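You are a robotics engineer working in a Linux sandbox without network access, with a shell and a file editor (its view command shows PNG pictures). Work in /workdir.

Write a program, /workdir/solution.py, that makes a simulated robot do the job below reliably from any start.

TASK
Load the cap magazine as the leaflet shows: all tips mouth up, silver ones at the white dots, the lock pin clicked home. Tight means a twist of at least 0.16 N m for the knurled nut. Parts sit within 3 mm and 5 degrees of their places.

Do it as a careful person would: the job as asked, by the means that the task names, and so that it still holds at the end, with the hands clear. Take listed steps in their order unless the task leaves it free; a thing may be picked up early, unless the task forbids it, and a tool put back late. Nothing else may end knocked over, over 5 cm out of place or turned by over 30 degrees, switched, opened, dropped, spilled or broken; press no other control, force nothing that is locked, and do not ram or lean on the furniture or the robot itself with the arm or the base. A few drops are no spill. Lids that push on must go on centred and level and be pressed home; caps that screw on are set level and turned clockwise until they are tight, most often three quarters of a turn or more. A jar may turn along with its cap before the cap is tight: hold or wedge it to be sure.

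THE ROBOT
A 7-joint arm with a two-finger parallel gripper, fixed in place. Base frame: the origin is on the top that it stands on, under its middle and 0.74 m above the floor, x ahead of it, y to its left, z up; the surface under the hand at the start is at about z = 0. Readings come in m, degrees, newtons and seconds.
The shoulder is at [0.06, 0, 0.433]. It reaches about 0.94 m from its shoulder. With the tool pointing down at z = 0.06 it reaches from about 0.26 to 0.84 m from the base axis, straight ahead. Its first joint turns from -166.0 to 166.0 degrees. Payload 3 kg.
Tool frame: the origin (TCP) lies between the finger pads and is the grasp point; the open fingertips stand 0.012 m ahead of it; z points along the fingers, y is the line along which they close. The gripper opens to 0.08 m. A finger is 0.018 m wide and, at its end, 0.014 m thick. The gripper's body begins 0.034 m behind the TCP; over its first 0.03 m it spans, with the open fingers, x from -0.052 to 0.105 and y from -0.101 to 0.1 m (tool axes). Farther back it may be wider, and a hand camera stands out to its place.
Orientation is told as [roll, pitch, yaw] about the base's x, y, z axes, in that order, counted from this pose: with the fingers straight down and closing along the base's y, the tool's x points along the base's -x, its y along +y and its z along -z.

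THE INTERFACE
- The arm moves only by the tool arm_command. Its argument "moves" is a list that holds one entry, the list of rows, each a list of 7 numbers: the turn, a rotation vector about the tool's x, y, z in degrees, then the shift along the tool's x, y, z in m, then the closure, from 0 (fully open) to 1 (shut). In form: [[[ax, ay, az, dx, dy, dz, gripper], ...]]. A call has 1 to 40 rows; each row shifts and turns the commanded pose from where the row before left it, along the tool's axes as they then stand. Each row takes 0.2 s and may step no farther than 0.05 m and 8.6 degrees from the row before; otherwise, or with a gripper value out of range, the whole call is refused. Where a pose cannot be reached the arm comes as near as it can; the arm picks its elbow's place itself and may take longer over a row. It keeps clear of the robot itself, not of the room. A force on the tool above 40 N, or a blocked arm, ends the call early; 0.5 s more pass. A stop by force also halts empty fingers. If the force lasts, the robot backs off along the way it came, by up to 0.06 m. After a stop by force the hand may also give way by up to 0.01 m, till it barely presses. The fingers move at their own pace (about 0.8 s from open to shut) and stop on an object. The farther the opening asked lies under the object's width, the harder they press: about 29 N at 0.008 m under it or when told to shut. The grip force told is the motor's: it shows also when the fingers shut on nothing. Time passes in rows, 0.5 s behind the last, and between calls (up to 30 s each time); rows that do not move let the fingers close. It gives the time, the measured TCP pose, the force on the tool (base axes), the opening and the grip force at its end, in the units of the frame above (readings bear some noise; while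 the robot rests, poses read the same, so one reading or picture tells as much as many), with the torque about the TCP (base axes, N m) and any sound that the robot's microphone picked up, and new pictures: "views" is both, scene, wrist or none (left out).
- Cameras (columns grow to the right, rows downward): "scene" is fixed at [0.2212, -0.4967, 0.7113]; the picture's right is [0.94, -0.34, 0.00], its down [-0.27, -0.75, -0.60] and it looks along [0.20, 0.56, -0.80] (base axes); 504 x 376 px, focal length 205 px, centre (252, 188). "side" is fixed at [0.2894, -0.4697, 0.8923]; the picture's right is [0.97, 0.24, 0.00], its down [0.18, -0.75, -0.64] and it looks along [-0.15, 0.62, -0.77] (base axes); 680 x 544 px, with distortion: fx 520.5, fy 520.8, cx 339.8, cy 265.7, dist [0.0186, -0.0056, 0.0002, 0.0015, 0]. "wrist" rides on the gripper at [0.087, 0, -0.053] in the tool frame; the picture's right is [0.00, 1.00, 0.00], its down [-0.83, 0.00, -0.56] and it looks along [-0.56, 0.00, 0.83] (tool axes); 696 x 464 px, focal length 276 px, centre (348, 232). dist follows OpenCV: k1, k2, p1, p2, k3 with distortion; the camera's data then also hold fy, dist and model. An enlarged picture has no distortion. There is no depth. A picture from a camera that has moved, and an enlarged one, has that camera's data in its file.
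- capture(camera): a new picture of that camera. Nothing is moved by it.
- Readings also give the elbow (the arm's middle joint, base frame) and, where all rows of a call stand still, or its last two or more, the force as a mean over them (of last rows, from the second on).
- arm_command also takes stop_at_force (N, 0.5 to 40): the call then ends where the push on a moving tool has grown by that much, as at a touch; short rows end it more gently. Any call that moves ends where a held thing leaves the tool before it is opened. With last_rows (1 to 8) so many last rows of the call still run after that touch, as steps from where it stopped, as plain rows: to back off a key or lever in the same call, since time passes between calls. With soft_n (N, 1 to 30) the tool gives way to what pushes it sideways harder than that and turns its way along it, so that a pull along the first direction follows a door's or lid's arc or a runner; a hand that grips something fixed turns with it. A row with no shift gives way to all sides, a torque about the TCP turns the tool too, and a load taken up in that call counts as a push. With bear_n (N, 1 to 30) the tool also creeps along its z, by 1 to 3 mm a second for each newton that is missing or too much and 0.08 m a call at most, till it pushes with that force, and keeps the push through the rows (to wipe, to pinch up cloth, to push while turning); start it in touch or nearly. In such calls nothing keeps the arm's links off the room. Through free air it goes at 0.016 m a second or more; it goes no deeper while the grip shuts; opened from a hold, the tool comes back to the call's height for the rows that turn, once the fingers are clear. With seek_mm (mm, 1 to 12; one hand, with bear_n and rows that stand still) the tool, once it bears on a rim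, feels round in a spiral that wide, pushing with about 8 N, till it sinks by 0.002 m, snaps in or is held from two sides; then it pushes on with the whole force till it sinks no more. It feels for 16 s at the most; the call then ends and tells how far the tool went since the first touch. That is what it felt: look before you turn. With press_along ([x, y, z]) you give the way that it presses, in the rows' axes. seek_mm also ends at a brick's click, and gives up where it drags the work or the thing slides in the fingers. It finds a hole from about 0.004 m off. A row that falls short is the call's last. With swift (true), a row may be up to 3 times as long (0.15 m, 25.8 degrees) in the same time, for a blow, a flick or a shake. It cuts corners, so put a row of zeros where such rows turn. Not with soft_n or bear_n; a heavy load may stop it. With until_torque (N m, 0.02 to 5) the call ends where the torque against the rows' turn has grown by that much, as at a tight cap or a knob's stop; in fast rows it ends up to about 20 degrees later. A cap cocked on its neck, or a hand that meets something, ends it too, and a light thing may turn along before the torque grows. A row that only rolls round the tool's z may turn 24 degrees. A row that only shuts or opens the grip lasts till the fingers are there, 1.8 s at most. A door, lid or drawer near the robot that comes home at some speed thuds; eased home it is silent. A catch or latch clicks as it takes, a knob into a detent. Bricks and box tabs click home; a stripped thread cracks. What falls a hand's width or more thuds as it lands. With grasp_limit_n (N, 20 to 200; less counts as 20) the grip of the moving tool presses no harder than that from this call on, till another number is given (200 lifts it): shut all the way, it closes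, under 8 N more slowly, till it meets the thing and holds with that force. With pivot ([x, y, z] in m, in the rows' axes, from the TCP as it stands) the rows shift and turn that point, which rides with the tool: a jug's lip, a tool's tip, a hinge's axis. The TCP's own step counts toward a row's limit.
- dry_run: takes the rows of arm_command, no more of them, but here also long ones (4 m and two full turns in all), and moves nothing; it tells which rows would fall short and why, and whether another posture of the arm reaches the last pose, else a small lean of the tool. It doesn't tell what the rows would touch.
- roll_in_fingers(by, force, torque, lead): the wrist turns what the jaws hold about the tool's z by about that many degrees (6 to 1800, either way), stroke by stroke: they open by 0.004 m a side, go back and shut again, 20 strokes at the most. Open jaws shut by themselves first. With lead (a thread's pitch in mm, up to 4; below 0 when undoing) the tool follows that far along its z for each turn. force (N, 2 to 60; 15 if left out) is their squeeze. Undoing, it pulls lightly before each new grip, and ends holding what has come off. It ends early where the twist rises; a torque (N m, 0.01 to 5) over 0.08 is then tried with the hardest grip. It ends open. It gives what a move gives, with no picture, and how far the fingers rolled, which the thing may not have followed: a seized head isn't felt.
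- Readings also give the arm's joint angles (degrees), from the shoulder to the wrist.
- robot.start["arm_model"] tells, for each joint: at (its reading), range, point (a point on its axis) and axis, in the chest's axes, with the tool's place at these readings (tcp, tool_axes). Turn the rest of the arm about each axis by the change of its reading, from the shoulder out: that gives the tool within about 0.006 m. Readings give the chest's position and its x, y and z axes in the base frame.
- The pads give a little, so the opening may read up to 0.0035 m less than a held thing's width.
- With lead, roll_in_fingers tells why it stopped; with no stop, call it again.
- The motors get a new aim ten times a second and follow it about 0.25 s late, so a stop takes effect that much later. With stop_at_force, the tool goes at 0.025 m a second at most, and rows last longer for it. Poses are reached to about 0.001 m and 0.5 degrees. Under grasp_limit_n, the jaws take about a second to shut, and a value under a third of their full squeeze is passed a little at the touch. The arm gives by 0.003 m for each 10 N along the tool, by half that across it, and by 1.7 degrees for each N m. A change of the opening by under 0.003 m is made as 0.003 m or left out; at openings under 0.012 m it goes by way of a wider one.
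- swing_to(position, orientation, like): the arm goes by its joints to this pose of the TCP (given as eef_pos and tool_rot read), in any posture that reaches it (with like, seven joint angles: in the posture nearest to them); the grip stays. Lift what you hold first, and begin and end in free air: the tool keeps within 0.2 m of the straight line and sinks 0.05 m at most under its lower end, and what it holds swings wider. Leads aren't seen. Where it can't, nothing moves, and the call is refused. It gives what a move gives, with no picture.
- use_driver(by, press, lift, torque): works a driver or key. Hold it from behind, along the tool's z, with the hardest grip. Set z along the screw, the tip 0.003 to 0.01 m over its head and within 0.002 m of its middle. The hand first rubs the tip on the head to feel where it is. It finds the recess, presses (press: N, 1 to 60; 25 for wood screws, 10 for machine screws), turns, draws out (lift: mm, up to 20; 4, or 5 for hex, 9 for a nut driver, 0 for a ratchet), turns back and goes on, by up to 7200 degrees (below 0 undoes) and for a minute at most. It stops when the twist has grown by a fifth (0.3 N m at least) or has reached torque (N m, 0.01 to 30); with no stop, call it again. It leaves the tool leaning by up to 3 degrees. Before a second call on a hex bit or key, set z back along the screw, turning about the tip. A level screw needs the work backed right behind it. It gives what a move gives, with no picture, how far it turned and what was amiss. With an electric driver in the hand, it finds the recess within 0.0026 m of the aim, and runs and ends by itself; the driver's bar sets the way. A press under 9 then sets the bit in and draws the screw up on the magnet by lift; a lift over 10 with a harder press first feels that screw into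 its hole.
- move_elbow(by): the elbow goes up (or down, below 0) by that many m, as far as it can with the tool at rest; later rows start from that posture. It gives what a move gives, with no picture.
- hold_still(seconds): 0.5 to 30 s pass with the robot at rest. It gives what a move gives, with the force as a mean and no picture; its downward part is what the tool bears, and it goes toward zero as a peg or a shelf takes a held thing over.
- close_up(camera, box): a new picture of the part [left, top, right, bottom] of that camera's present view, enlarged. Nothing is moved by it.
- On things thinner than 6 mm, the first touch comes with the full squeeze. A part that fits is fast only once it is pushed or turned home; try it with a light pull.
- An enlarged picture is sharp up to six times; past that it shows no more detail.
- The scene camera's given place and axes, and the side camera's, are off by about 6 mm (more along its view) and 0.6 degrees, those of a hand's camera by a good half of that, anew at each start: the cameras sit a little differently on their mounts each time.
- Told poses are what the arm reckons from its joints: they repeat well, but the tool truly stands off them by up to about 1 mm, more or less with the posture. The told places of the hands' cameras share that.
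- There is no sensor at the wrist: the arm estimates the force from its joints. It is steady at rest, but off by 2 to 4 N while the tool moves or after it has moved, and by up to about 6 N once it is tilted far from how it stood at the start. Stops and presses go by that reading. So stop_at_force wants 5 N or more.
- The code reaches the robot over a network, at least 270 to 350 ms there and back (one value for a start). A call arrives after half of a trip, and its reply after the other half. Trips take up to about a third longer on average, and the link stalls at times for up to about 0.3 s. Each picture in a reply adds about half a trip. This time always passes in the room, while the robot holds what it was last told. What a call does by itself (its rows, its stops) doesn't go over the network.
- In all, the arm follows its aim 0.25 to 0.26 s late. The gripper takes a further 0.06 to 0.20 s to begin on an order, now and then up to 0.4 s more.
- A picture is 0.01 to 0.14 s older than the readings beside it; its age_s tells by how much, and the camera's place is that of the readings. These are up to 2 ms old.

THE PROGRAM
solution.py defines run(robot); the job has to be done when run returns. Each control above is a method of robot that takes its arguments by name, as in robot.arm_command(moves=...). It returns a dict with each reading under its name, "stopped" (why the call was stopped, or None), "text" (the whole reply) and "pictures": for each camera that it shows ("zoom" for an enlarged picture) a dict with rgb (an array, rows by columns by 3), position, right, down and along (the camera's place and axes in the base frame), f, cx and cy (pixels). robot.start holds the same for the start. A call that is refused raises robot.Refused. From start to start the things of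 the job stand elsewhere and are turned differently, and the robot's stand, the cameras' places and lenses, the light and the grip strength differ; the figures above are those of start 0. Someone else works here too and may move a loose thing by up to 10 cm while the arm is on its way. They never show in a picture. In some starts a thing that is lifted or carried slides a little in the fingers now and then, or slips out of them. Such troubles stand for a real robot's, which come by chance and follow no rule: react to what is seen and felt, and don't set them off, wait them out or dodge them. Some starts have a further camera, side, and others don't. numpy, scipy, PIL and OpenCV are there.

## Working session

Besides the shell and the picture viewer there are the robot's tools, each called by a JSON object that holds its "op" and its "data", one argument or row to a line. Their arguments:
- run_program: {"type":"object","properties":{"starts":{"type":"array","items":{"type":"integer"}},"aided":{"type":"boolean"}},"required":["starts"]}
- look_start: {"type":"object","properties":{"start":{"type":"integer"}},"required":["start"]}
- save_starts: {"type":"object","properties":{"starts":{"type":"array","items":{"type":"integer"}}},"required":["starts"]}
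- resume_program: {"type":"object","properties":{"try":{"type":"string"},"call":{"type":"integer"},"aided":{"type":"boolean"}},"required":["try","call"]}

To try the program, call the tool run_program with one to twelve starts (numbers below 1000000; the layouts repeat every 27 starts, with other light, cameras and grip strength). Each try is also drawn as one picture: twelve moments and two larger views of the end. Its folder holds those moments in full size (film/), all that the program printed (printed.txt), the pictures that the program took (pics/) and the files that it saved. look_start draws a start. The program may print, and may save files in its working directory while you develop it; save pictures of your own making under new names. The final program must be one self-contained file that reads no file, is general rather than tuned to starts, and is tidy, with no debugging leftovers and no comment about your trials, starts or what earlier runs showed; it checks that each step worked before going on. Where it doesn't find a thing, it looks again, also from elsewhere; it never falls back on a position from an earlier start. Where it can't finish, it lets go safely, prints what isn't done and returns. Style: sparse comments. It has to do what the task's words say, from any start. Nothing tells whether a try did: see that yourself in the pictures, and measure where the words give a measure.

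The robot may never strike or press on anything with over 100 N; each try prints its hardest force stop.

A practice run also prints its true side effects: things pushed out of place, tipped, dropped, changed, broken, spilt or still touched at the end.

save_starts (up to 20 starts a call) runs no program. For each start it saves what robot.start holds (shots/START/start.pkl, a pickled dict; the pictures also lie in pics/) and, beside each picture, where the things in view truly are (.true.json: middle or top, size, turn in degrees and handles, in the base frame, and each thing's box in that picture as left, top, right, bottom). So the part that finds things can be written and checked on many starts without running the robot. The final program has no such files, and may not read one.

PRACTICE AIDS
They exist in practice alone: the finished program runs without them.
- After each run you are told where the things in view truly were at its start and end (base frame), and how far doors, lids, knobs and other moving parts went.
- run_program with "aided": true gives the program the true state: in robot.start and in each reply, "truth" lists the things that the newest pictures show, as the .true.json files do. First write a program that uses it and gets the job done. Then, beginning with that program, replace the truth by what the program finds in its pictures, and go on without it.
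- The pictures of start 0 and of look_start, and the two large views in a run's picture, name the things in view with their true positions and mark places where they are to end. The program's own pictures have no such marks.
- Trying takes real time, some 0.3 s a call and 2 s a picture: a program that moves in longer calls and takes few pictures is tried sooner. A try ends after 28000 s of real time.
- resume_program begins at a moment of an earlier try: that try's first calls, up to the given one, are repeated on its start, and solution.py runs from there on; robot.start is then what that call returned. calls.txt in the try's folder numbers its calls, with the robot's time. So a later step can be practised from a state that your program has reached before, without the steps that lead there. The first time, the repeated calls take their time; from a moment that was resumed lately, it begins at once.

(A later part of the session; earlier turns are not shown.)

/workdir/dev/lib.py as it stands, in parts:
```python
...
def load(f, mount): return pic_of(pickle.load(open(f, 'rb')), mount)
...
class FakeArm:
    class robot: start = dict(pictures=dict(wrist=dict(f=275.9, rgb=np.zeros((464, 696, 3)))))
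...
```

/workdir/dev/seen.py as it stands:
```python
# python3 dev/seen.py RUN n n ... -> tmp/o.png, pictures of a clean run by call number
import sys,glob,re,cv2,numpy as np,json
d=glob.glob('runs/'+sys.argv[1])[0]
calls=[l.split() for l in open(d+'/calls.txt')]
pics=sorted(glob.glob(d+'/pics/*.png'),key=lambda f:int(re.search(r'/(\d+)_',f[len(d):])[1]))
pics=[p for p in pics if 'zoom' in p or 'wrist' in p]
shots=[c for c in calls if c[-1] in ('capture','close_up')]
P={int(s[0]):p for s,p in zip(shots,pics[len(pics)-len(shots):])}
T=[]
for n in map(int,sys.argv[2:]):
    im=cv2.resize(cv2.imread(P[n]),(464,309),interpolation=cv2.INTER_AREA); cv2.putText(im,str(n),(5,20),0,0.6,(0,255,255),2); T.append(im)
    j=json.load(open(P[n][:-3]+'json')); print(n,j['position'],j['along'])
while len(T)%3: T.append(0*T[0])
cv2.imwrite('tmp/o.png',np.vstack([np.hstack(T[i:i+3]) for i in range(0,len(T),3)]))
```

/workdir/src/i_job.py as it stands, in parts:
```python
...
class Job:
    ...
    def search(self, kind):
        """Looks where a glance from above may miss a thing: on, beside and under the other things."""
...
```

View /workdir/tmp/o.png

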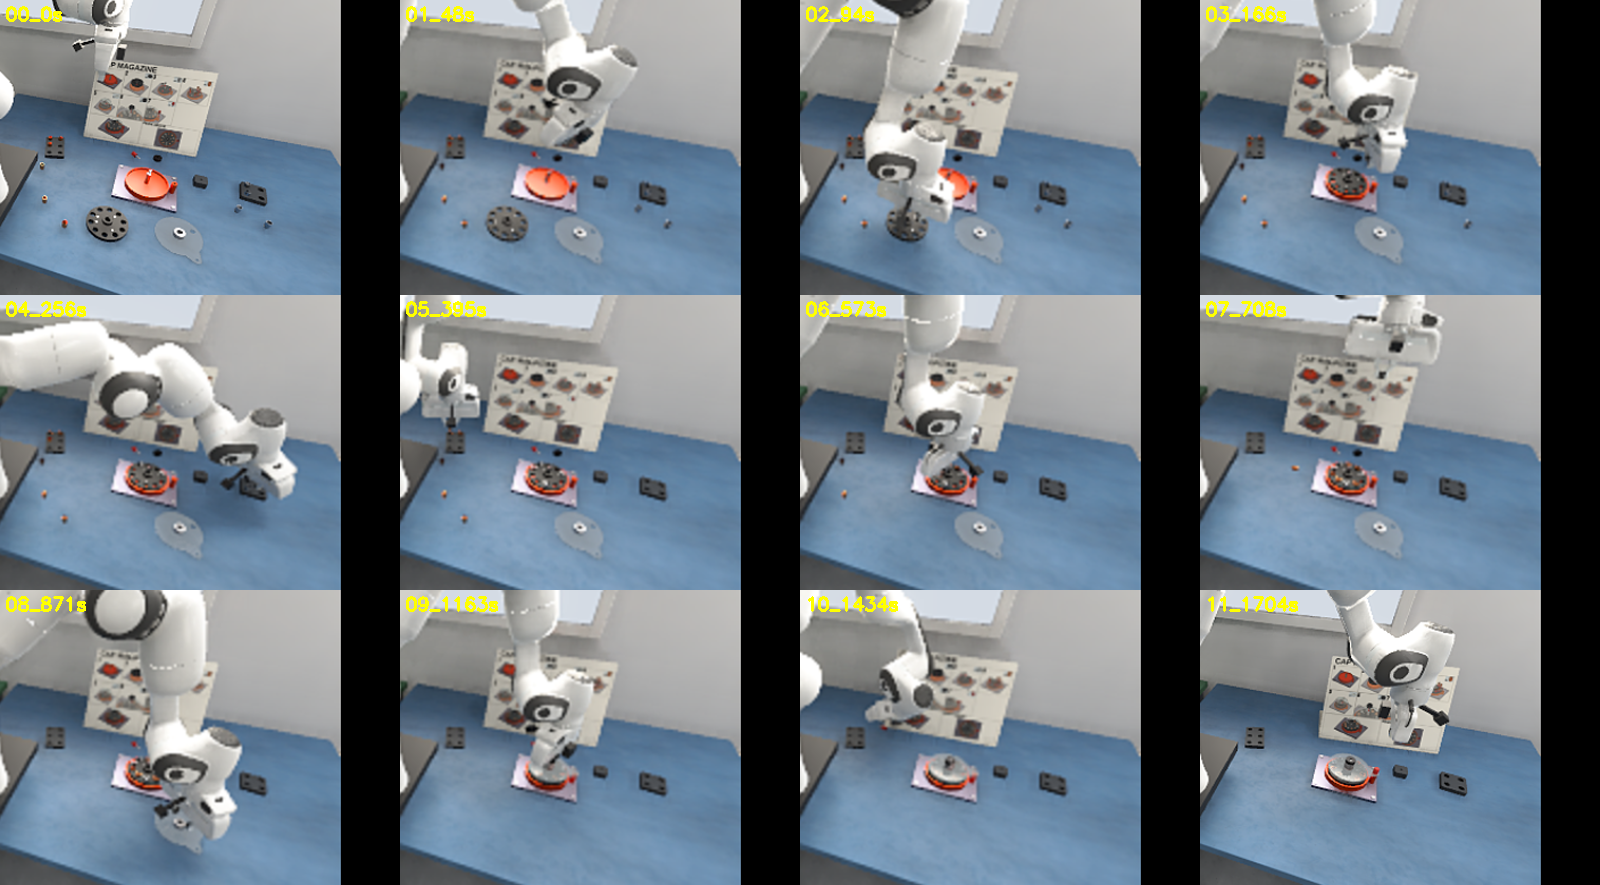

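```bash
cd /workdir && awk '$1>=860' runs/073_start185/calls.txt | awk '{printf "%s %s %s | ", $1,$2,substr($4,1,5)} END {print ""}'; cat runs/073_start185/printed.txt | tail -20; python3 - <<'E'
import sys,glob,re,cv2,numpy as np,json
d='runs/073_start185'
calls=[l.split() for l in open(d+'/calls.txt')]
pics=sorted(glob.glob(d+'/pics/*.png'),key=lambda f:int(re.search(r'/(\d+)_',f[len(d):])[1]))
pics=[p for p in pics if 'zoom' in p or 'wrist' in p]
shots=[c for c in calls if c[-1] in ('capture','close_up')]
P={int(s[0]):p for s,p in zip(shots,pics[len(pics)-len(shots):])}
for n,p in P.items():
    if n>=760:
        j=json.load(open(p[:-3]+'json')); print(n,calls[n-1][1],np.round(j['position'],3),np.round(j['along'],2),round(j['f']))
E
```

```text
860 1434.3 swing | 861 1434.8 dry_r | 862 1437.3 arm_c | 863 1437.7 close | 864 1439.0 arm_c | 865 1440.4 hold_ | 866 1441.5 arm_c | 867 1442.9 hold_ | 868 1444.0 arm_c | 869 1445.4 hold_ | 870 1446.5 arm_c | 871 1449.1 arm_c | 872 1450.7 arm_c | 873 1452.1 hold_ | 874 1453.4 arm_c | 875 1455.5 arm_c | 876 1456.9 hold_ | 877 1457.3 close | 878 1458.9 hold_ | 879 1459.3 close | 880 1462.9 swing | 881 1465.0 swing | 882 1466.6 swing | 883 1467.0 dry_r | 884 1469.5 arm_c | 885 1470.9 hold_ | 886 1471.3 close | 887 1472.9 arm_c | 888 1474.4 hold_ | 889 1475.5 arm_c | 890 1476.8 hold_ | 891 1478.0 arm_c | 892 1479.3 hold_ | 893 1480.4 arm_c | 894 1482.9 arm_c | 895 1484.8 arm_c | 896 1486.5 arm_c | 897 1488.2 arm_c | 898 1489.5 hold_ | 899 1491.0 arm_c | 900 1494.8 swing | 901 1496.2 hold_ | 902 1496.6 close | 903 1497.2 close | 904 1500.3 swing | 905 1501.7 hold_ | 906 1502.0 captu | 907 1502.7 close | 908 1503.5 close | 909 1504.2 close | 910 1505.1 close | 911 1506.2 close | 912 1507.1 close | 913 1508.0 close | 914 1511.3 swing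 | 915 1512.7 hold_ | 916 1513.2 captu | 917 1513.8 close | 918 1514.5 close | 919 1515.1 close | 920 1515.7 close | 921 1516.6 close | 922 1517.5 close | 923 1518.5 close | 924 1521.1 swing | 925 1522.5 hold_ | 926 1522.8 captu | 927 1523.5 close | 928 1524.2 close | 929 1525.1 close | 930 1526.0 close | 931 1526.9 close | 932 1527.8 close | 933 1528.8 close | 934 1529.6 close | 935 1530.5 close | 936 1532.7 swing | 937 1534.2 hold_ | 938 1534.6 captu | 939 1538.9 swing | 940 1540.2 hold_ | 941 1540.6 captu | 942 1543.1 swing | 943 1544.5 hold_ | 944 1544.9 captu | 945 1545.6 close | 946 1546.3 close | 947 1549.4 swing | 948 1550.8 hold_ | 949 1551.2 captu | 950 1551.8 close | 951 1552.6 close | 952 1553.6 close | 953 1554.3 close | 954 1555.0 close | 955 1555.8 close | 956 1556.5 close | 957 1557.2 close | 958 1558.1 close | 959 1558.8 close | 960 1559.5 close | 961 1562.8 swing | 962 1564.2 hold_ | 963 1564.5 close | 964 1567.2 swing | 965 1568.5 hold_ | 966 1568.9 close | 967 1572.2 swing | 968 1574.5 swing | 969 1575.8 hold_ | 970 1576.3 close | 971 1582.4 swing | 972 1583.8 hold_ | 973 1584.2 close | 974 1586.8 swing | 975 1589.2 swing | 976 1590.7 hold_ | 977 1591.1 close | 978 1593.6 swing | 979 1595.0 hold_ | 980 1595.3 close | 981 1601.4 swing | 982 1603.1 swing | 983 1604.5 hold_ | 984 1604.9 close | 985 1607.2 swing | 986 1608.6 hold_ | 987 1609.0 close | 988 1611.6 swing | 989 1613.9 swing | 990 1615.4 hold_ | 991 1615.8 close | 992 1620.5 arm_c | 993 1622.2 swing | 994 1622.6 dry_r | 995 1625.2 arm_c | 996 1625.6 close | 997 1626.9 arm_c | 998 1628.3 hold_ | 999 1629.4 arm_c | 1000 1630.8 hold_ | 1001 1631.9 arm_c | 1002 1633.3 hold_ | 1003 1634.4 arm_c | 1004 1637.2 arm_c | 1005 1638.7 arm_c | 1006 1640.0 hold_ | 1007 1641.3 arm_c | 1008 1643.4 arm_c | 1009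 1644.9 hold_ | 1010 1645.3 close | 1011 1647.9 swing | 1012 1651.8 swing | 1013 1655.3 swing | 1014 1655.7 dry_r | 1015 1657.2 hold_ | 1016 1657.6 close | 1017 1660.3 arm_c | 1018 1661.7 hold_ | 1019 1662.1 close | 1020 1663.7 arm_c | 1021 1665.1 hold_ | 1022 1666.2 arm_c | 1023 1667.7 hold_ | 1024 1668.8 arm_c | 1025 1670.2 hold_ | 1026 1671.2 arm_c | 1027 1673.8 arm_c | 1028 1675.1 hold_ | 1029 1677.6 arm_c | 1030 1678.7 arm_c | 1031 1680.5 arm_c | 1032 1682.0 arm_c | 1033 1682.3 close | 1034 1684.2 arm_c | 1035 1685.8 arm_c | 1036 1688.4 swing | 1037 1688.8 dry_r | 1038 1691.4 arm_c | 1039 1695.7 arm_c | 1040 1697.0 arm_c | 1041 1698.7 arm_c | 1042 1700.1 hold_ | 1043 1704.2 arm_c | 
Trying again: the arm was stopped on its way (the held thing left the tool; the commanded pose is now the measured one).
Trying again: the copper tip needs another grip.
Trying again: the pin needs another grip.
Trying again: the arm was stopped on its way (the held thing left the tool; the commanded pose is now the measured one).
Trying again: the pin slipped out of the fingers.
Trying again: the pin has to be found again.
767 1291.8 [0.106 0.547 0.145] [ 0.19 -0.07 -0.98] 653
776 1305.2 [0.107 0.547 0.18 ] [ 0.19 -0.07 -0.98] 452
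782 1315.0 [0.501 0.275 0.253] [-0.    0.21 -0.98] 425
783 1315.7 [0.501 0.275 0.253] [-0.    0.21 -0.98] 928
786 1320.6 [0.17  0.214 0.47 ] [ 0.    0.21 -0.98] 276
787 1321.2 [0.17  0.214 0.47 ] [ 0.    0.21 -0.98] 1231
788 1322.0 [0.17  0.214 0.47 ] [ 0.    0.21 -0.98] 1466
791 1326.5 [0.501 0.214 0.47 ] [-0.    0.21 -0.98] 276
792 1327.2 [0.5   0.214 0.47 ] [-0.    0.21 -0.98] 1171
793 1327.9 [0.5   0.214 0.47 ] [-0.    0.21 -0.98] 1655
794 1328.6 [0.501 0.214 0.47 ] [-0.    0.21 -0.98] 1655
797 1333.0 [0.731 0.145 0.46 ] [ 0.14  0.35 -0.93] 276
798 1333.6 [0.731 0.145 0.46 ] [ 0.14  0.35 -0.93] 1524
801 1338.5 [0.26  0.459 0.273] [ 0.07  0.2  -0.98] 923
804 1343.1 [0.37  0.348 0.222] [-0.38  0.6  -0.7 ] 921
807 1348.5 [0.104 0.458 0.222] [ 0.58  0.21 -0.79] 919
813 1361.5 [0.252 0.472 0.145] [-0.11  0.17 -0.98] 649
830 1387.2 [0.5   0.274 0.252] [ 0.    0.21 -0.98] 424
831 1387.8 [0.5   0.274 0.252] [ 0.    0.21 -0.98] 921
834 1392.7 [0.17  0.214 0.47 ] [-0.    0.21 -0.98] 276
835 1393.3 [0.17  0.214 0.47 ] [-0.    0.21 -0.98] 1219
836 1394.1 [0.17  0.214 0.47 ] [-0.    0.21 -0.98] 1466
839 1399.2 [0.5   0.214 0.47 ] [ 0.    0.21 -0.98] 276
840 1399.8 [0.5   0.214 0.47 ] [ 0.    0.21 -0.98] 1174
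841 1400.5 [0.5   0.214 0.47 ] [ 0.    0.21 -0.98] 1641
842 1401.1 [0.5   0.214 0.47 ] [ 0.    0.21 -0.98] 1641
845 1405.6 [0.731 0.146 0.459] [ 0.14  0.36 -0.92] 276
846 1406.2 [0.731 0.146 0.459] [ 0.14  0.36 -0.92] 1536
849 1410.6 [0.288 0.428 0.268] [-0.14  0.35 -0.93] 921
853 1417.2 [0.095 0.466 0.222] [ 0.58  0.21 -0.79] 919
857 1424.2 [0.251 0.574 0.25 ] [-0.21 -0.43 -0.88] 923
863 1437.7 [0.246 0.476 0.144] [-0.12  0.17 -0.98] 653
877 1457.3 [0.245 0.477 0.18 ] [-0.12  0.16 -0.98] 454
879 1459.3 [0.245 0.477 0.18 ] [-0.12  0.16 -0.98] 472
886 1471.3 [0.018 0.479 0.081] [ 0.68  0.6  -0.41] 472
902 1496.6 [0.501 0.274 0.252] [-0.    0.21 -0.98] 425
903 1497.2 [0.501 0.274 0.252] [-0.    0.21 -0.98] 923
906 1502.0 [0.171 0.214 0.47 ] [ 0.    0.21 -0.98] 276
907 1502.7 [0.171 0.214 0.47 ] [ 0.    0.21 -0.98] 1231
908 1503.5 [0.171 0.214 0.47 ] [ 0.    0.21 -0.98] 1455
909 1504.2 [0.171 0.214 0.47 ] [ 0.    0.21 -0.98] 1655
910 1505.1 [0.171 0.214 0.47 ] [ 0.    0.21 -0.98] 1655
911 1506.2 [0.171 0.214 0.47 ] [ 0.    0.21 -0.98] 1655
912 1507.1 [0.171 0.214 0.47 ] [ 0.    0.21 -0.98] 1655
913 1508.0 [0.171 0.214 0.47 ] [ 0.    0.21 -0.98] 1655
916 1513.2 [0.5   0.215 0.47 ] [-0.    0.21 -0.98] 276
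917 1513.8 [0.5   0.215 0.47 ] [-0.    0.21 -0.98] 1171
918 1514.5 [0.5   0.215 0.47 ] [-0.    0.21 -0.98] 1343
919 1515.1 [0.5   0.215 0.47 ] [-0.    0.21 -0.98] 1655
920 1515.7 [0.5   0.215 0.47 ] [-0.    0.21 -0.98] 1655
921 1516.6 [0.5   0.215 0.47 ] [-0.    0.21 -0.98] 1655
922 1517.5 [0.5   0.215 0.47 ] [-0.    0.21 -0.98] 1641
923 1518.5 [0.5   0.215 0.47 ] [-0.    0.21 -0.98] 1641
926 1522.8 [0.731 0.145 0.46 ] [ 0.14  0.35 -0.92] 276
927 1523.5 [0.731 0.145 0.46 ] [ 0.14  0.35 -0.92] 1536
928 1524.2 [0.731 0.145 0.46 ] [ 0.14  0.35 -0.92] 1655
929 1525.1 [0.731 0.145 0.46 ] [ 0.14  0.35 -0.92] 1655
930 1526.0 [0.731 0.145 0.46 ] [ 0.14  0.35 -0.92] 1655
931 1526.9 [0.731 0.145 0.46 ] [ 0.14  0.35 -0.92] 1655
932 1527.8 [0.731 0.145 0.46 ] [ 0.14  0.35 -0.92] 1655
933 1528.8 [0.731 0.145 0.46 ] [ 0.14  0.35 -0.92] 1655
934 1529.6 [0.731 0.145 0.46 ] [ 0.14  0.35 -0.92] 1655
935 1530.5 [0.731 0.145 0.46 ] [ 0.14  0.35 -0.92] 1641
938 1534.6 [0.801 0.025 0.47 ] [-0.    0.21 -0.98] 276
941 1540.6 [0.501 0.004 0.47 ] [ 0.    0.21 -0.98] 276
944 1544.9 [0.24  0.093 0.46 ] [-0.15  0.06 -0.99] 276
945 1545.6 [0.24  0.093 0.46 ] [-0.15  0.06 -0.99] 1433
946 1546.3 [0.24  0.093 0.46 ] [-0.15  0.06 -0.99] 1655
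949 1551.2 [0.2   0.424 0.47 ] [ 0.    0.21 -0.98] 276
950 1551.8 [0.2   0.424 0.47 ] [ 0.    0.21 -0.98] 1324
951 1552.6 [0.2   0.424 0.47 ] [ 0.    0.21 -0.98] 1655
952 1553.6 [0.2   0.424 0.47 ] [ 0.    0.21 -0.98] 1655
953 1554.3 [0.2   0.424 0.47 ] [ 0.    0.21 -0.98] 1655
954 1555.0 [0.2   0.424 0.47 ] [ 0.    0.21 -0.98] 1655
955 1555.8 [0.2   0.424 0.47 ] [ 0.    0.21 -0.98] 1655
956 1556.5 [0.2   0.424 0.47 ] [ 0.    0.21 -0.98] 1641
957 1557.2 [0.2   0.424 0.47 ] [ 0.    0.21 -0.98] 1641
958 1558.1 [0.2   0.424 0.47 ] [ 0.    0.21 -0.98] 1655
959 1558.8 [0.2   0.424 0.47 ] [ 0.    0.21 -0.98] 1655
960 1559.5 [0.2   0.424 0.47 ] [ 0.    0.21 -0.98] 1655
963 1564.5 [0.405 0.465 0.273] [ 0.07  0.2  -0.98] 1174
966 1568.9 [0.516 0.355 0.223] [-0.39  0.6  -0.7 ] 1174
970 1576.3 [0.296 0.355 0.223] [ 0.38  0.6  -0.7 ] 1174
973 1584.2 [0.637 0.428 0.25 ] [ 0.29  0.48 -0.83] 1171
977 1591.1 [0.824 0.394 0.222] [-0.59  0.44 -0.68] 1171
980 1595.3 [0.751 0.543 0.267] [-0.29 -0.29 -0.91] 1174
984 1604.9 [0.181 0.622 0.267] [-0.29 -0.29 -0.91] 921
987 1609.0 [0.252 0.473 0.223] [-0.6   0.37 -0.71] 923
991 1615.8 [0.066 0.508 0.249] [ 0.14  0.14 -0.98] 919
996 1625.6 [0.154 0.594 0.145] [ 0.16  0.14 -0.98] 649
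1010 1645.3 [0.154 0.594 0.18 ] [ 0.16  0.13 -0.98] 451
1016 1657.6 [0.686 0.292 0.121] [-0.96 -0.17 -0.22] 430
1019 1662.1 [0.686 0.292 0.087] [-0.96 -0.17 -0.22] 451
1033 1682.3 [0.686 0.292 0.088] [-0.96 -0.17 -0.23] 542
```

```bash
cd /workdir && python3 dev/seen.py 073_start185 834 839 845 906 916 926 857 863 886 >/dev/null; cat src/b_robot.py | sed -n 1,200p
```

```text
# ---------------------------------------------------------------- the robot's shape and kinematics

SHOULDER = np.array([0.06, 0.0, 0.433])
UPPER_ARM, FOREARM = np.array([0.0825, 0, 0.316]), np.array([-0.0825, 0, 0.384])
WRIST_TO_TOOL = np.array([-0.088, 0, 0.207])
LIMITS = np.array([[-164, 164], [-99, 99], [-164, 164], [6, 174], [-164, 164], [-33, 179], [-209, 119]], float)
FULL_GAP = 0.08
PAD = np.array([0, 0, 0.0036])
CAMERA_AT = np.array([0.0868, 0, -0.0534])
CAMERA_AXES = np.array([[0, -0.8268, -0.5625], [1, 0, 0], [0, -0.5625, 0.8268]])

# Balls (x, y, z, r in mm) on each link, from the shoulder to the hand.
LINK_BALLS = [np.array(balls) / 1000 for balls in (
    [(0, -75, 0, 58), (0, -35, -60, 60)],
    [(0, 75, 0, 58), (0, 35, 60, 60), (0, 0, 120, 58), (0, 0, 180, 58)],
    [(-82, 0, -80, 60), (-40, 35, -35, 58), (0, 60, 0, 55)],
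    [(0, -60, 0, 55), (-40, -35, 40, 58), (-82, 0, 90, 58)],
    [(0, 0, -230, 58), (0, 40, -180, 50), (0, 80, -130, 34), (0, 90, -80, 36), (0, 80, -5, 53), (0, 30, 0, 50)],
    [(0, -5, 0, 50), (-45, 0, 0, 50), (-88, 0, -35, 50), (-88, 0, 15, 48)],
    [(0, 0, -135, 48), (0, -70, -125, 28), (0, 78, -108, 26), (0, -75, -68, 36), (0, 75, -68, 36),
     (93, 0, -65, 26), (-40, 0, -64, 26)])]
BALL_RADII = np.concatenate([b[:, 3] for b in LINK_BALLS])
BALL_LINK = np.concatenate([[i] * len(b) for i, b in enumerate(LINK_BALLS)])
BALL_PAIRS = np.nonzero((BALL_LINK[None] - BALL_LINK[:, None] >= 3)
                        | ((BALL_LINK[None] == 6) & (BALL_LINK[:, None] == 4)))
OUTER_BALLS = (BALL_LINK >= 2) & (np.arange(len(BALL_LINK)) < len(BALL_LINK) - 4)
STAND = [slab(0.175, 0.175, 0.068, 0.101, (-0.028, 0.044)), column(0.112, 0, 0.07), column(0.076, 0.1, 0.24, SHOULDER),
         slab(0.092, 0.085, 0.1, 0.24, (-0.005, 0)), column(0.06, 0.24, 0.49, SHOULDER), column(0.04, 0.1, 1.5, (-0.17, 0.175))]
TABLE = slab(2, 2, -0.1, 0)
LEVERS = np.array([0.6, 0.65, 0.5, 0.5, 0.25, 0.25, 0.12]) * np.pi / 180


def shell(lo, hi, step):
    """Points on the faces of a box given in mm."""
    axes = [np.linspace(a, b, int(np.ceil((b - a) / step)) + 1) for a, b in zip(lo, hi)]
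    P = np.stack(np.meshgrid(*axes), -1).reshape(-1, 3)
    return P[((P == lo) | (P == hi)).any(1)] / 1000


FINGER = np.vstack([shell((-9, 0, -5), (9, 14, 9.5), 7.5), shell((-6.5, 0, 12), (6.5, 14, 12.3), 14),
                    shell((-10, 11, -15), (10, 20, -14), 10), shell((-11, 12, -34), (11, 26, -22), 14)])
FINGER_OUTLINES = [shell((-10, -0.5, -6), (10, 15, 13), 30),
                   np.vstack([shell((-10, 3, -6), (10, 15, -5), 30), shell((-12, 10, -36), (12, 27, -20), 30)])]
CAMERA_BODY = shell((-17, -14, -26), (17, 14, 1), 14) @ CAMERA_AXES.T + CAMERA_AT
HAND = np.vstack([shell((-20, -101, -42), (20, 101, -34), 11), shell((-24, -101, -106), (24, 101, -56), 26),
                  shell((-53, -18, -84), (-30, 18, -45), 13), shell((30, -8, -92), (75, 8, -68), 16), CAMERA_BODY])


def finger_points(gap):
    finger = FINGER + [0, gap / 2, 0]
    return np.vstack([finger, finger * [1, -1, 1]])


def place_points(points, p, R):
    return p[..., None, :] + points @ np.swapaxes(R, -1, -2)


def chain(q):
    """The place and axes of each link for joint readings q."""
    R1 = turn(2, q[..., 0])
    R2 = R1 @ turn(1, q[..., 1])
    R3 = R2 @ turn(2, q[..., 2])
    R4 = R3 @ turn(1, q[..., 3])
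    R5 = R4 @ turn(2, q[..., 4])
    R6 = R5 @ turn(1, q[..., 5])
    elbow = SHOULDER + R3 @ UPPER_ARM
    wrist = elbow + R4 @ FOREARM
    shoulder = np.broadcast_to(SHOULDER, elbow.shape)
    return [(shoulder, R1), (shoulder, R2), (elbow, R3), (elbow, R4), (wrist, R5), (wrist, R6),
            (wrist + R6 @ WRIST_TO_TOOL, R6 @ turn(2, q[..., 6]))]


def postures(p, R, q7=np.arange(-203.0, 116.0, 3.0)):
    """The elbow-up postures that put the tool at this pose, one for each feasible last-joint angle."""
    R6 = R @ turn(2, -q7)
    d = p - R6 @ WRIST_TO_TOOL - SHOULDER
    a, b = length(UPPER_ARM), length(FOREARM)
    found = []
    with np.errstate(invalid='ignore'):
        q4 = np.degrees(np.arccos((length(d) ** 2 - a * a - b * b) / (2 * a * b))) + angle_between(UPPER_ARM, FOREARM)
        v4 = turn(1, -q4) @ UPPER_ARM + FOREARM
        v6 = np.einsum('nij,ni->nj', R6, d)
        roll = np.degrees(np.arcsin(-v6[:, 1] / v4[:, 0]))
        for q5 in (roll, wrap(180 - roll)):
            q6 = wrap(np.degrees(np.arctan2(v4[:, 0] * np.cos(np.radians(q5)), v4[:, 2])
                                 - np.arctan2(v6[:, 0], v6[:, 2])))
            R3 = R6 @ turn(1, -q6) @ turn(2, -q5) @ turn(1, -q4)
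            for s in (1, -1):
                found.append(np.stack([bearing(s * R3[:, :, 2]), s * np.degrees(np.arccos(R3[:, 2, 2])),
                                       bearing(s * R3[:, 2] * [-1, 1, 0]), q4, q5, q6, q7], 1))
    q = np.vstack(found)
    return q[(joint_room(q) > 2) & (abs(q[:, 2]) < 110) & (q[:, 3] > 30)]


def joint_room(q):
    return np.minimum(q - LIMITS[:, 0], LIMITS[:, 1] - q).min(-1)


def arm_clearance(q, solids):
    """How far each posture keeps from the arm itself and from the solids."""
    balls = np.concatenate([place_points(b[:, :3], *link) for b, link in zip(LINK_BALLS, chain(q))], 1)
    i, j = BALL_PAIRS
    own = (length(balls[:, i] - balls[:, j]) - BALL_RADII[i] - BALL_RADII[j]).min(1)
    return own, clearance(balls[:, OUTER_BALLS], solids, BALL_RADII[OUTER_BALLS])


def best_posture(p, R, solids, near, keep=0.07):
    """The easiest clear posture for a tool pose and its cost, or (None, inf)."""
    q = postures(p, R)
    if not len(q):
        return None, np.inf
    own, room = arm_clearance(q, solids)
    room = np.minimum(own + 0.005, room)
    cost = (0.12 * abs(q[:, 2]) + 0.06 * abs(q[:, 4]) + keep * length(q - near)
            + 1.5 * np.maximum(18 - joint_room(q), 0) + 0.8 * np.maximum(55 - q[:, 3], 0) + 600 * (0.04 - room))
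    cost[room < 0.004] = np.inf
    k = cost.argmin()
    return (q[k], cost[k]) if np.isfinite(cost[k]) else (None, np.inf)


def route(start, goal, points, solids, rng):
    """Postures from start to goal, joined by straight joint moves that keep the arm and the tool's points clear."""
    def state(q):
        p, R = chain(q)[-1]
        own, room = arm_clearance(q, solids)
        return p, own, np.minimum(room, clearance(place_points(points, p, R), solids))

    ends, own_at_ends, room_at_ends = state(np.array([start, goal]))

    def clear(q):
        p, own, room = state(q)
        need = (room_at_ends - 0.002 + 0.15 * length(p[:, None] - ends)).min(1)
        return (room > np.minimum(need, 0.02)) & (own > min(0, own_at_ends.min()) - 0.001)

    def passable(a, b):
        q = np.linspace(a, b, int(abs(b - a) @ LEVERS / 0.012) + 3)[1:-1]
        return clear(q[len(q) % 5 // 2::5]).all() and clear(q).all()

    if passable(start, goal):
        return [goal]
    vias = [best_posture(p + h * UP, R, solids, q, 0.5)[0]
            for q in (start, goal) for p, R in [chain(q)[-1]] for h in (0.04, 0.1, 0.18, 0.3)]
    scattered = (start + rng.uniform(-0.1, 1.1, (400, 1)) * (goal - start) + [0, -8, 0, -12, 0, 0, 0]
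                 + rng.normal(size=(400, 7)) * rng.uniform(0.2, 1, (400, 1)) * [25, 20, 20, 25, 30, 25, 40])
    vias = np.vstack([q for q in vias if q is not None] + [scattered[joint_room(scattered) > 3]])
    nodes = np.vstack([start, goal, vias[clear(vias)][:90]])
    cost = length((nodes[:, None] - nodes) * LEVERS) + 0.15
    queue, came_from = [(0, 0, 0, 0)], {}
    for _ in range(2500):
        if not queue:
            break
        _, spent, node, parent = heapq.heappop(queue)
        if node in came_from or (node and not passable(nodes[parent], nodes[node])):
            continue
        came_from[node] = parent
        if node == 1:
            way = [1]
            while came_from[way[-1]]:
                way.append(came_from[way[-1]])
            return list(nodes[way[::-1]])
        for k in range(1, len(nodes)):
            if k not in came_from:
                heapq.heappush(queue, (spent + cost[node, k] + 1.3 * cost[k, 1] * (k != 1), spent + cost[node, k], k, node))
    raise OutOfReach('no clear way for the arm')
```

View /workdir/tmp/o.png

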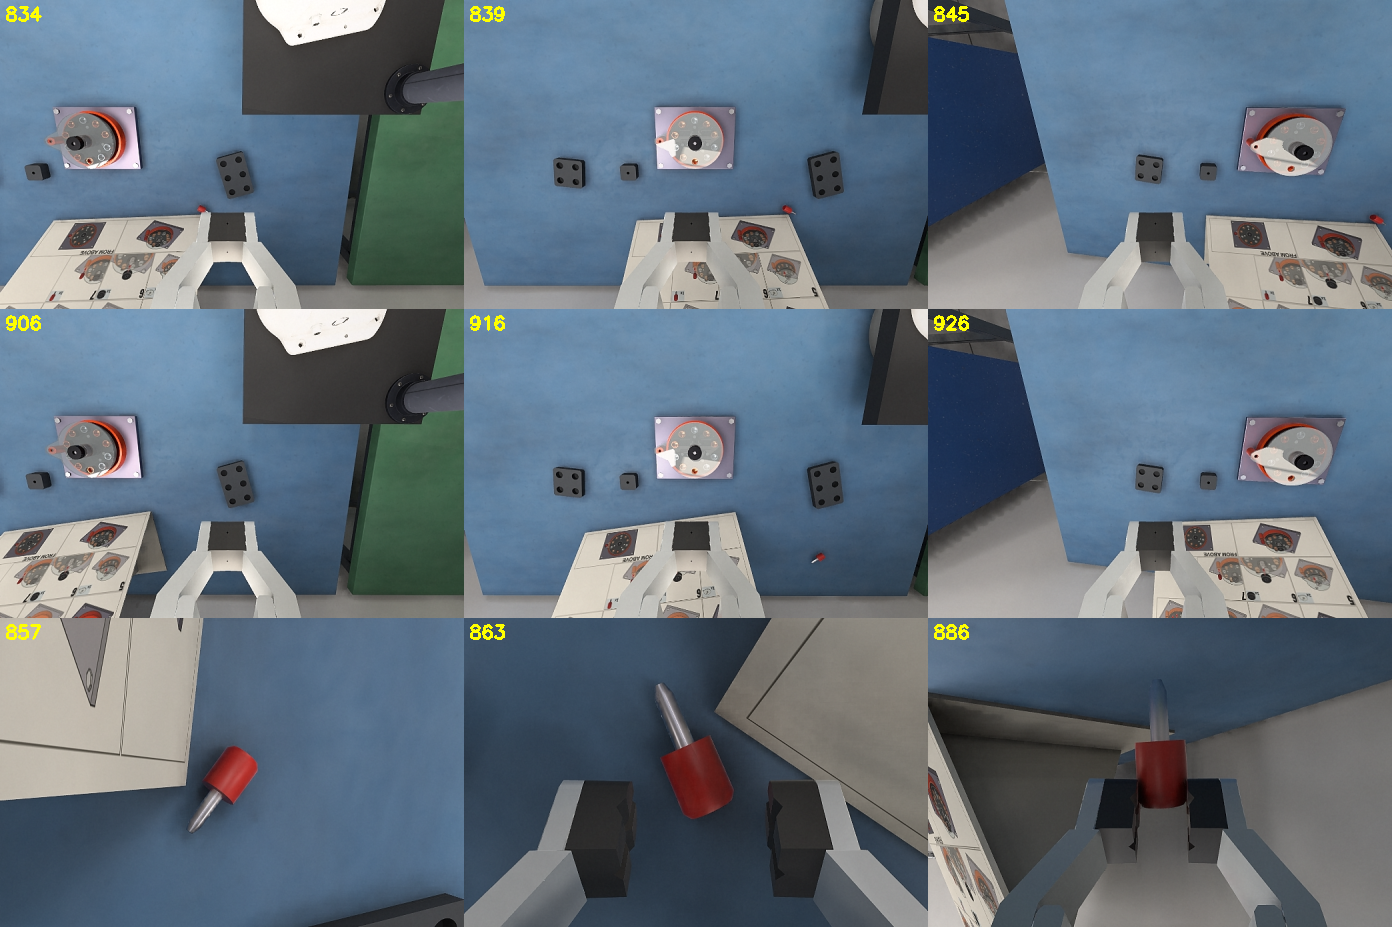

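```bash
cd /workdir && cp solution.py tmp/clean_073.py && rm -rf src_ctx13 && cp -r src src_ctx13 && python3 dev/seen.py 073_start185 863 877 879 886 902 906 && cat > solution.py <<'E'
import numpy as np
def run(robot):
    s=robot.start
    print({k:s[k] for k in s if k not in ('pictures','text','truth','arm_model')})
    r=robot.capture(camera='scene')
    for t in r['truth']:
        if 'leaflet' in str(t) or 'pin' in str(t): print(t)
E
```

```text
863 [0.2457, 0.4759, 0.1441] [-0.1231, 0.1664, -0.9784]
877 [0.245, 0.4766, 0.1795] [-0.1231, 0.1596, -0.9794]
879 [0.2451, 0.4766, 0.1795] [-0.1231, 0.1596, -0.9794]
886 [0.0184, 0.4791, 0.0811] [0.6821, 0.6028, -0.4141]
902 [0.5013, 0.2739, 0.2522] [-0.0038, 0.2146, -0.9767]
906 [0.171, 0.2141, 0.47] [0.0012, 0.213, -0.977]
```

View /workdir/tmp/o.png

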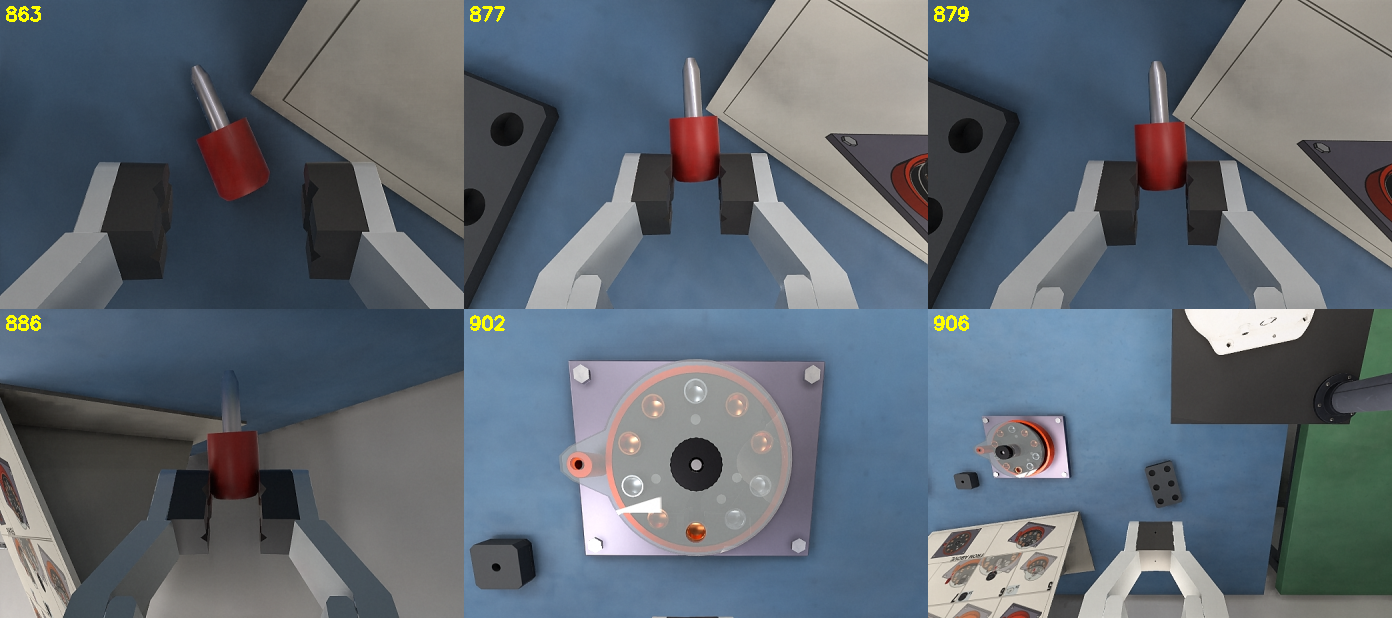

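{"op": "resume_program", "data": {
  "try": "073_start185",
  "call": 880,
  "aided": true
}}

```text
start 185: the program ran to its end; ended at 1467 s after 1 calls; force stops 0; side effects: none; picture: runs/074_start185/film.png
truly, at the start (base frame, m): pocket wheel middle [0.408, 0.085, 0.013], turned 37.0 degrees; copper tip middle [0.21, 0.102, 0.012], turned -151.0 degrees; copper tip middle [0.151, 0.247, 0.012], turned 165.0 degrees; copper tip middle [0.295, 0.034, 0.012], turned 119.0 degrees; copper tip middle [0.14, 0.366, 0.016], turned 16.0 degrees; copper tip middle [0.168, 0.415, 0.016], turned 16.0 degrees; copper tip middle [0.129, 0.404, 0.016], turned 16.0 degrees; silver tip middle [0.844, 0.236, 0.012], turned -82.0 degrees; silver tip middle [0.805, 0.347, 0.016], turned -6.0 degrees; silver tip middle [0.771, 0.27, 0.012], turned 15.0 degrees; silver tip middle [0.81, 0.386, 0.016], turned -6.0 degrees; drum cover middle [0.614, 0.104, 0.009], turned -54.0 degrees; knurled nut middle [0.529, 0.436, 0.008], turned -53.0 degrees; lock pin middle [0.455, 0.427, 0.008], turned -43.0 degrees; leaflet middle [0.449, 0.591, 0.133], turned 2.0 degrees; copper tip block middle [0.159, 0.371, 0.008], turned 16.0 degrees
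truly, at the end (base frame, m): pocket wheel middle [0.5, 0.275, 0.039], turned 1.0 degrees; copper tip middle [0.528, 0.238, 0.038], turned -162.0 degrees; copper tip middle [0.338, 0.237, 0.012], turned -110.0 degrees; copper tip middle [0.473, 0.236, 0.038], turned -43.0 degrees; copper tip middle [0.528, 0.313, 0.038], turned -5.0 degrees; copper tip middle [0.5, 0.322, 0.038], turned 46.0 degrees; copper tip middle [0.456, 0.26, 0.038], turned 36.0 degrees; silver tip middle [0.472, 0.313, 0.038], turned -111.0 degrees; silver tip middle [0.455, 0.289, 0.038], turned -16.0 degrees; silver tip middle [0.545, 0.29, 0.038], turned 13.0 degrees; silver tip middle [0.501, 0.228, 0.038], turned 34.0 degrees; drum cover middle [0.514, 0.275, 0.06], turned 0.0 degrees; knurled nut middle [0.5, 0.275, 0.077], turned -66.0 degrees; lock pin middle [0.226, 0.533, 0.007], turned -68.0 degrees; copper tip block middle [0.159, 0.371, 0.008], turned 16.0 degrees; leaflet middle [0.449, 0.591, 0.133], turned 2.0 degrees
{'stopped': None, 'time_s': 1466.1, 'eef_pos': [0.3024, 0.3744, 0.0833], 'tool_rot': [24.3, -0.8, 20.3], 'wrist_force': [-2.6, 1.3, 1.1], 'wrist_torque': [-0.14, -0.15, -0.18], 'finger_gap': 0.0, 'grasp_force': 17.3, 'joint angles': [86.9, 34.8, -26.7, 137.1, 105.1, 31.9, -55.6], 'elbow': [0.1098, 0.2391, 0.6501], 'chest position': [-0.0, -0.0002, 0.433], 'chest axes': [[1.0, 0.0, 0.0], [0.0, 1.0, 0.0], [0.0, 0.0, 1.0]]}
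{'name': 'lock pin', 'centre': [0.226, 0.533, 0.007], 'size': [0.016, 0.016, 0.039], 'yaw': -68.0, 'tilt': 78, 'foot_top_z': [-0.006, 0.021]}
{'name': 'leaflet', 'centre': [0.449, 0.591, 0.133], 'size': [0.42, 0.193, 0.265], 'yaw': 2.0, 'tilt': 0, 'foot_top_z': [0.0, 0.265]}
```

{"op": "resume_program", "data": {
  "try": "073_start185",
  "call": 881,
  "aided": true
}}

```text
start 185: the program ran to its end; ended at 1469 s after 1 calls; force stops 0; side effects: none; picture: runs/075_start185/film.png
truly, at the start (base frame, m): pocket wheel middle [0.408, 0.085, 0.013], turned 37.0 degrees; copper tip middle [0.21, 0.102, 0.012], turned -151.0 degrees; copper tip middle [0.151, 0.247, 0.012], turned 165.0 degrees; copper tip middle [0.295, 0.034, 0.012], turned 119.0 degrees; copper tip middle [0.14, 0.366, 0.016], turned 16.0 degrees; copper tip middle [0.168, 0.415, 0.016], turned 16.0 degrees; copper tip middle [0.129, 0.404, 0.016], turned 16.0 degrees; silver tip middle [0.844, 0.236, 0.012], turned -82.0 degrees; silver tip middle [0.805, 0.347, 0.016], turned -6.0 degrees; silver tip middle [0.771, 0.27, 0.012], turned 15.0 degrees; silver tip middle [0.81, 0.386, 0.016], turned -6.0 degrees; drum cover middle [0.614, 0.104, 0.009], turned -54.0 degrees; knurled nut middle [0.529, 0.436, 0.008], turned -53.0 degrees; lock pin middle [0.455, 0.427, 0.008], turned -43.0 degrees; leaflet middle [0.449, 0.591, 0.133], turned 2.0 degrees; copper tip block middle [0.159, 0.371, 0.008], turned 16.0 degrees
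truly, at the end (base frame, m): pocket wheel middle [0.5, 0.275, 0.039], turned 1.0 degrees; copper tip middle [0.528, 0.238, 0.038], turned -162.0 degrees; copper tip middle [0.338, 0.237, 0.012], turned -110.0 degrees; copper tip middle [0.473, 0.236, 0.038], turned -43.0 degrees; copper tip middle [0.528, 0.313, 0.038], turned -5.0 degrees; copper tip middle [0.5, 0.322, 0.038], turned 46.0 degrees; copper tip middle [0.456, 0.26, 0.038], turned 36.0 degrees; silver tip middle [0.472, 0.313, 0.038], turned -111.0 degrees; silver tip middle [0.545, 0.29, 0.038], turned 13.0 degrees; silver tip middle [0.501, 0.228, 0.038], turned 34.0 degrees; drum cover middle [0.514, 0.275, 0.06], turned 0.0 degrees; knurled nut middle [0.5, 0.275, 0.077], turned -66.0 degrees; lock pin middle [0.226, 0.533, 0.007], turned -68.0 degrees; copper tip block middle [0.159, 0.371, 0.008], turned 16.0 degrees; leaflet middle [0.449, 0.591, 0.133], turned 2.0 degrees
{'stopped': None, 'time_s': 1468.0, 'eef_pos': [0.2292, 0.4656, 0.0842], 'tool_rot': [9.1, -13.2, 29.6], 'wrist_force': [-2.3, 0.1, 0.5], 'wrist_torque': [0.03, -0.09, -0.18], 'finger_gap': 0.0, 'grasp_force': 17.3, 'joint angles': [98.8, 40.1, -16.5, 127.0, 100.0, 4.5, -42.6], 'elbow': [0.0428, 0.2651, 0.6241], 'chest position': [-0.0001, -0.0002, 0.433], 'chest axes': [[1.0, 0.0001, 0.0], [-0.0001, 1.0, 0.0], [0.0, 0.0, 1.0]]}
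{'name': 'lock pin', 'centre': [0.226, 0.533, 0.007], 'size': [0.016, 0.016, 0.039], 'yaw': -68.0, 'tilt': 78, 'foot_top_z': [-0.006, 0.021]}
{'name': 'leaflet', 'centre': [0.449, 0.591, 0.133], 'size': [0.42, 0.193, 0.265], 'yaw': 2.0, 'tilt': 0, 'foot_top_z': [0.0, 0.265]}
```

{"op": "resume_program", "data": {
  "try": "073_start185",
  "call": 882,
  "aided": true
}}

```text
start 185: the program ran to its end; ended at 1470 s after 1 calls; force stops 0; side effects: none; picture: runs/076_start185/film.png
truly, at the start (base frame, m): pocket wheel middle [0.408, 0.085, 0.013], turned 37.0 degrees; copper tip middle [0.21, 0.102, 0.012], turned -151.0 degrees; copper tip middle [0.151, 0.247, 0.012], turned 165.0 degrees; copper tip middle [0.295, 0.034, 0.012], turned 119.0 degrees; copper tip middle [0.14, 0.366, 0.016], turned 16.0 degrees; copper tip middle [0.168, 0.415, 0.016], turned 16.0 degrees; copper tip middle [0.129, 0.404, 0.016], turned 16.0 degrees; silver tip middle [0.844, 0.236, 0.012], turned -82.0 degrees; silver tip middle [0.805, 0.347, 0.016], turned -6.0 degrees; silver tip middle [0.771, 0.27, 0.012], turned 15.0 degrees; silver tip middle [0.81, 0.386, 0.016], turned -6.0 degrees; drum cover middle [0.614, 0.104, 0.009], turned -54.0 degrees; knurled nut middle [0.529, 0.436, 0.008], turned -53.0 degrees; lock pin middle [0.455, 0.427, 0.008], turned -43.0 degrees; leaflet middle [0.449, 0.591, 0.133], turned 2.0 degrees; copper tip block middle [0.159, 0.371, 0.008], turned 16.0 degrees
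truly, at the end (base frame, m): pocket wheel middle [0.5, 0.275, 0.039], turned 1.0 degrees; copper tip middle [0.528, 0.238, 0.038], turned -162.0 degrees; copper tip middle [0.338, 0.237, 0.012], turned -110.0 degrees; copper tip middle [0.473, 0.236, 0.038], turned -43.0 degrees; copper tip middle [0.528, 0.313, 0.038], turned -5.0 degrees; copper tip middle [0.5, 0.322, 0.038], turned 46.0 degrees; copper tip middle [0.456, 0.26, 0.038], turned 36.0 degrees; silver tip middle [0.472, 0.313, 0.038], turned -111.0 degrees; silver tip middle [0.545, 0.29, 0.038], turned 13.0 degrees; silver tip middle [0.501, 0.228, 0.038], turned 34.0 degrees; drum cover middle [0.514, 0.275, 0.06], turned 0.0 degrees; knurled nut middle [0.5, 0.275, 0.077], turned -66.0 degrees; lock pin middle [0.226, 0.533, 0.007], turned -68.0 degrees; copper tip block middle [0.159, 0.371, 0.008], turned 16.0 degrees; leaflet middle [0.449, 0.591, 0.133], turned 2.0 degrees
{'stopped': None, 'time_s': 1469.6, 'eef_pos': [0.0958, 0.5448, 0.1151], 'tool_rot': [3.7, -30.9, 37.8], 'wrist_force': [-3.4, 0.4, -0.3], 'wrist_torque': [0.08, -0.21, -0.15], 'finger_gap': 0.0, 'grasp_force': 17.3, 'joint angles': [114.9, 46.2, -10.9, 116.3, 99.0, -20.0, -32.6], 'elbow': [-0.0462, 0.2641, 0.5931], 'chest position': [-0.0001, -0.0002, 0.433], 'chest axes': [[1.0, 0.0003, 0.0], [-0.0003, 1.0, 0.0], [0.0, 0.0, 1.0]]}
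{'name': 'lock pin', 'centre': [0.226, 0.533, 0.007], 'size': [0.016, 0.016, 0.039], 'yaw': -68.0, 'tilt': 78, 'foot_top_z': [-0.006, 0.021]}
{'name': 'leaflet', 'centre': [0.449, 0.591, 0.133], 'size': [0.42, 0.193, 0.265], 'yaw': 2.0, 'tilt': 0, 'foot_top_z': [0.0, 0.265]}
```

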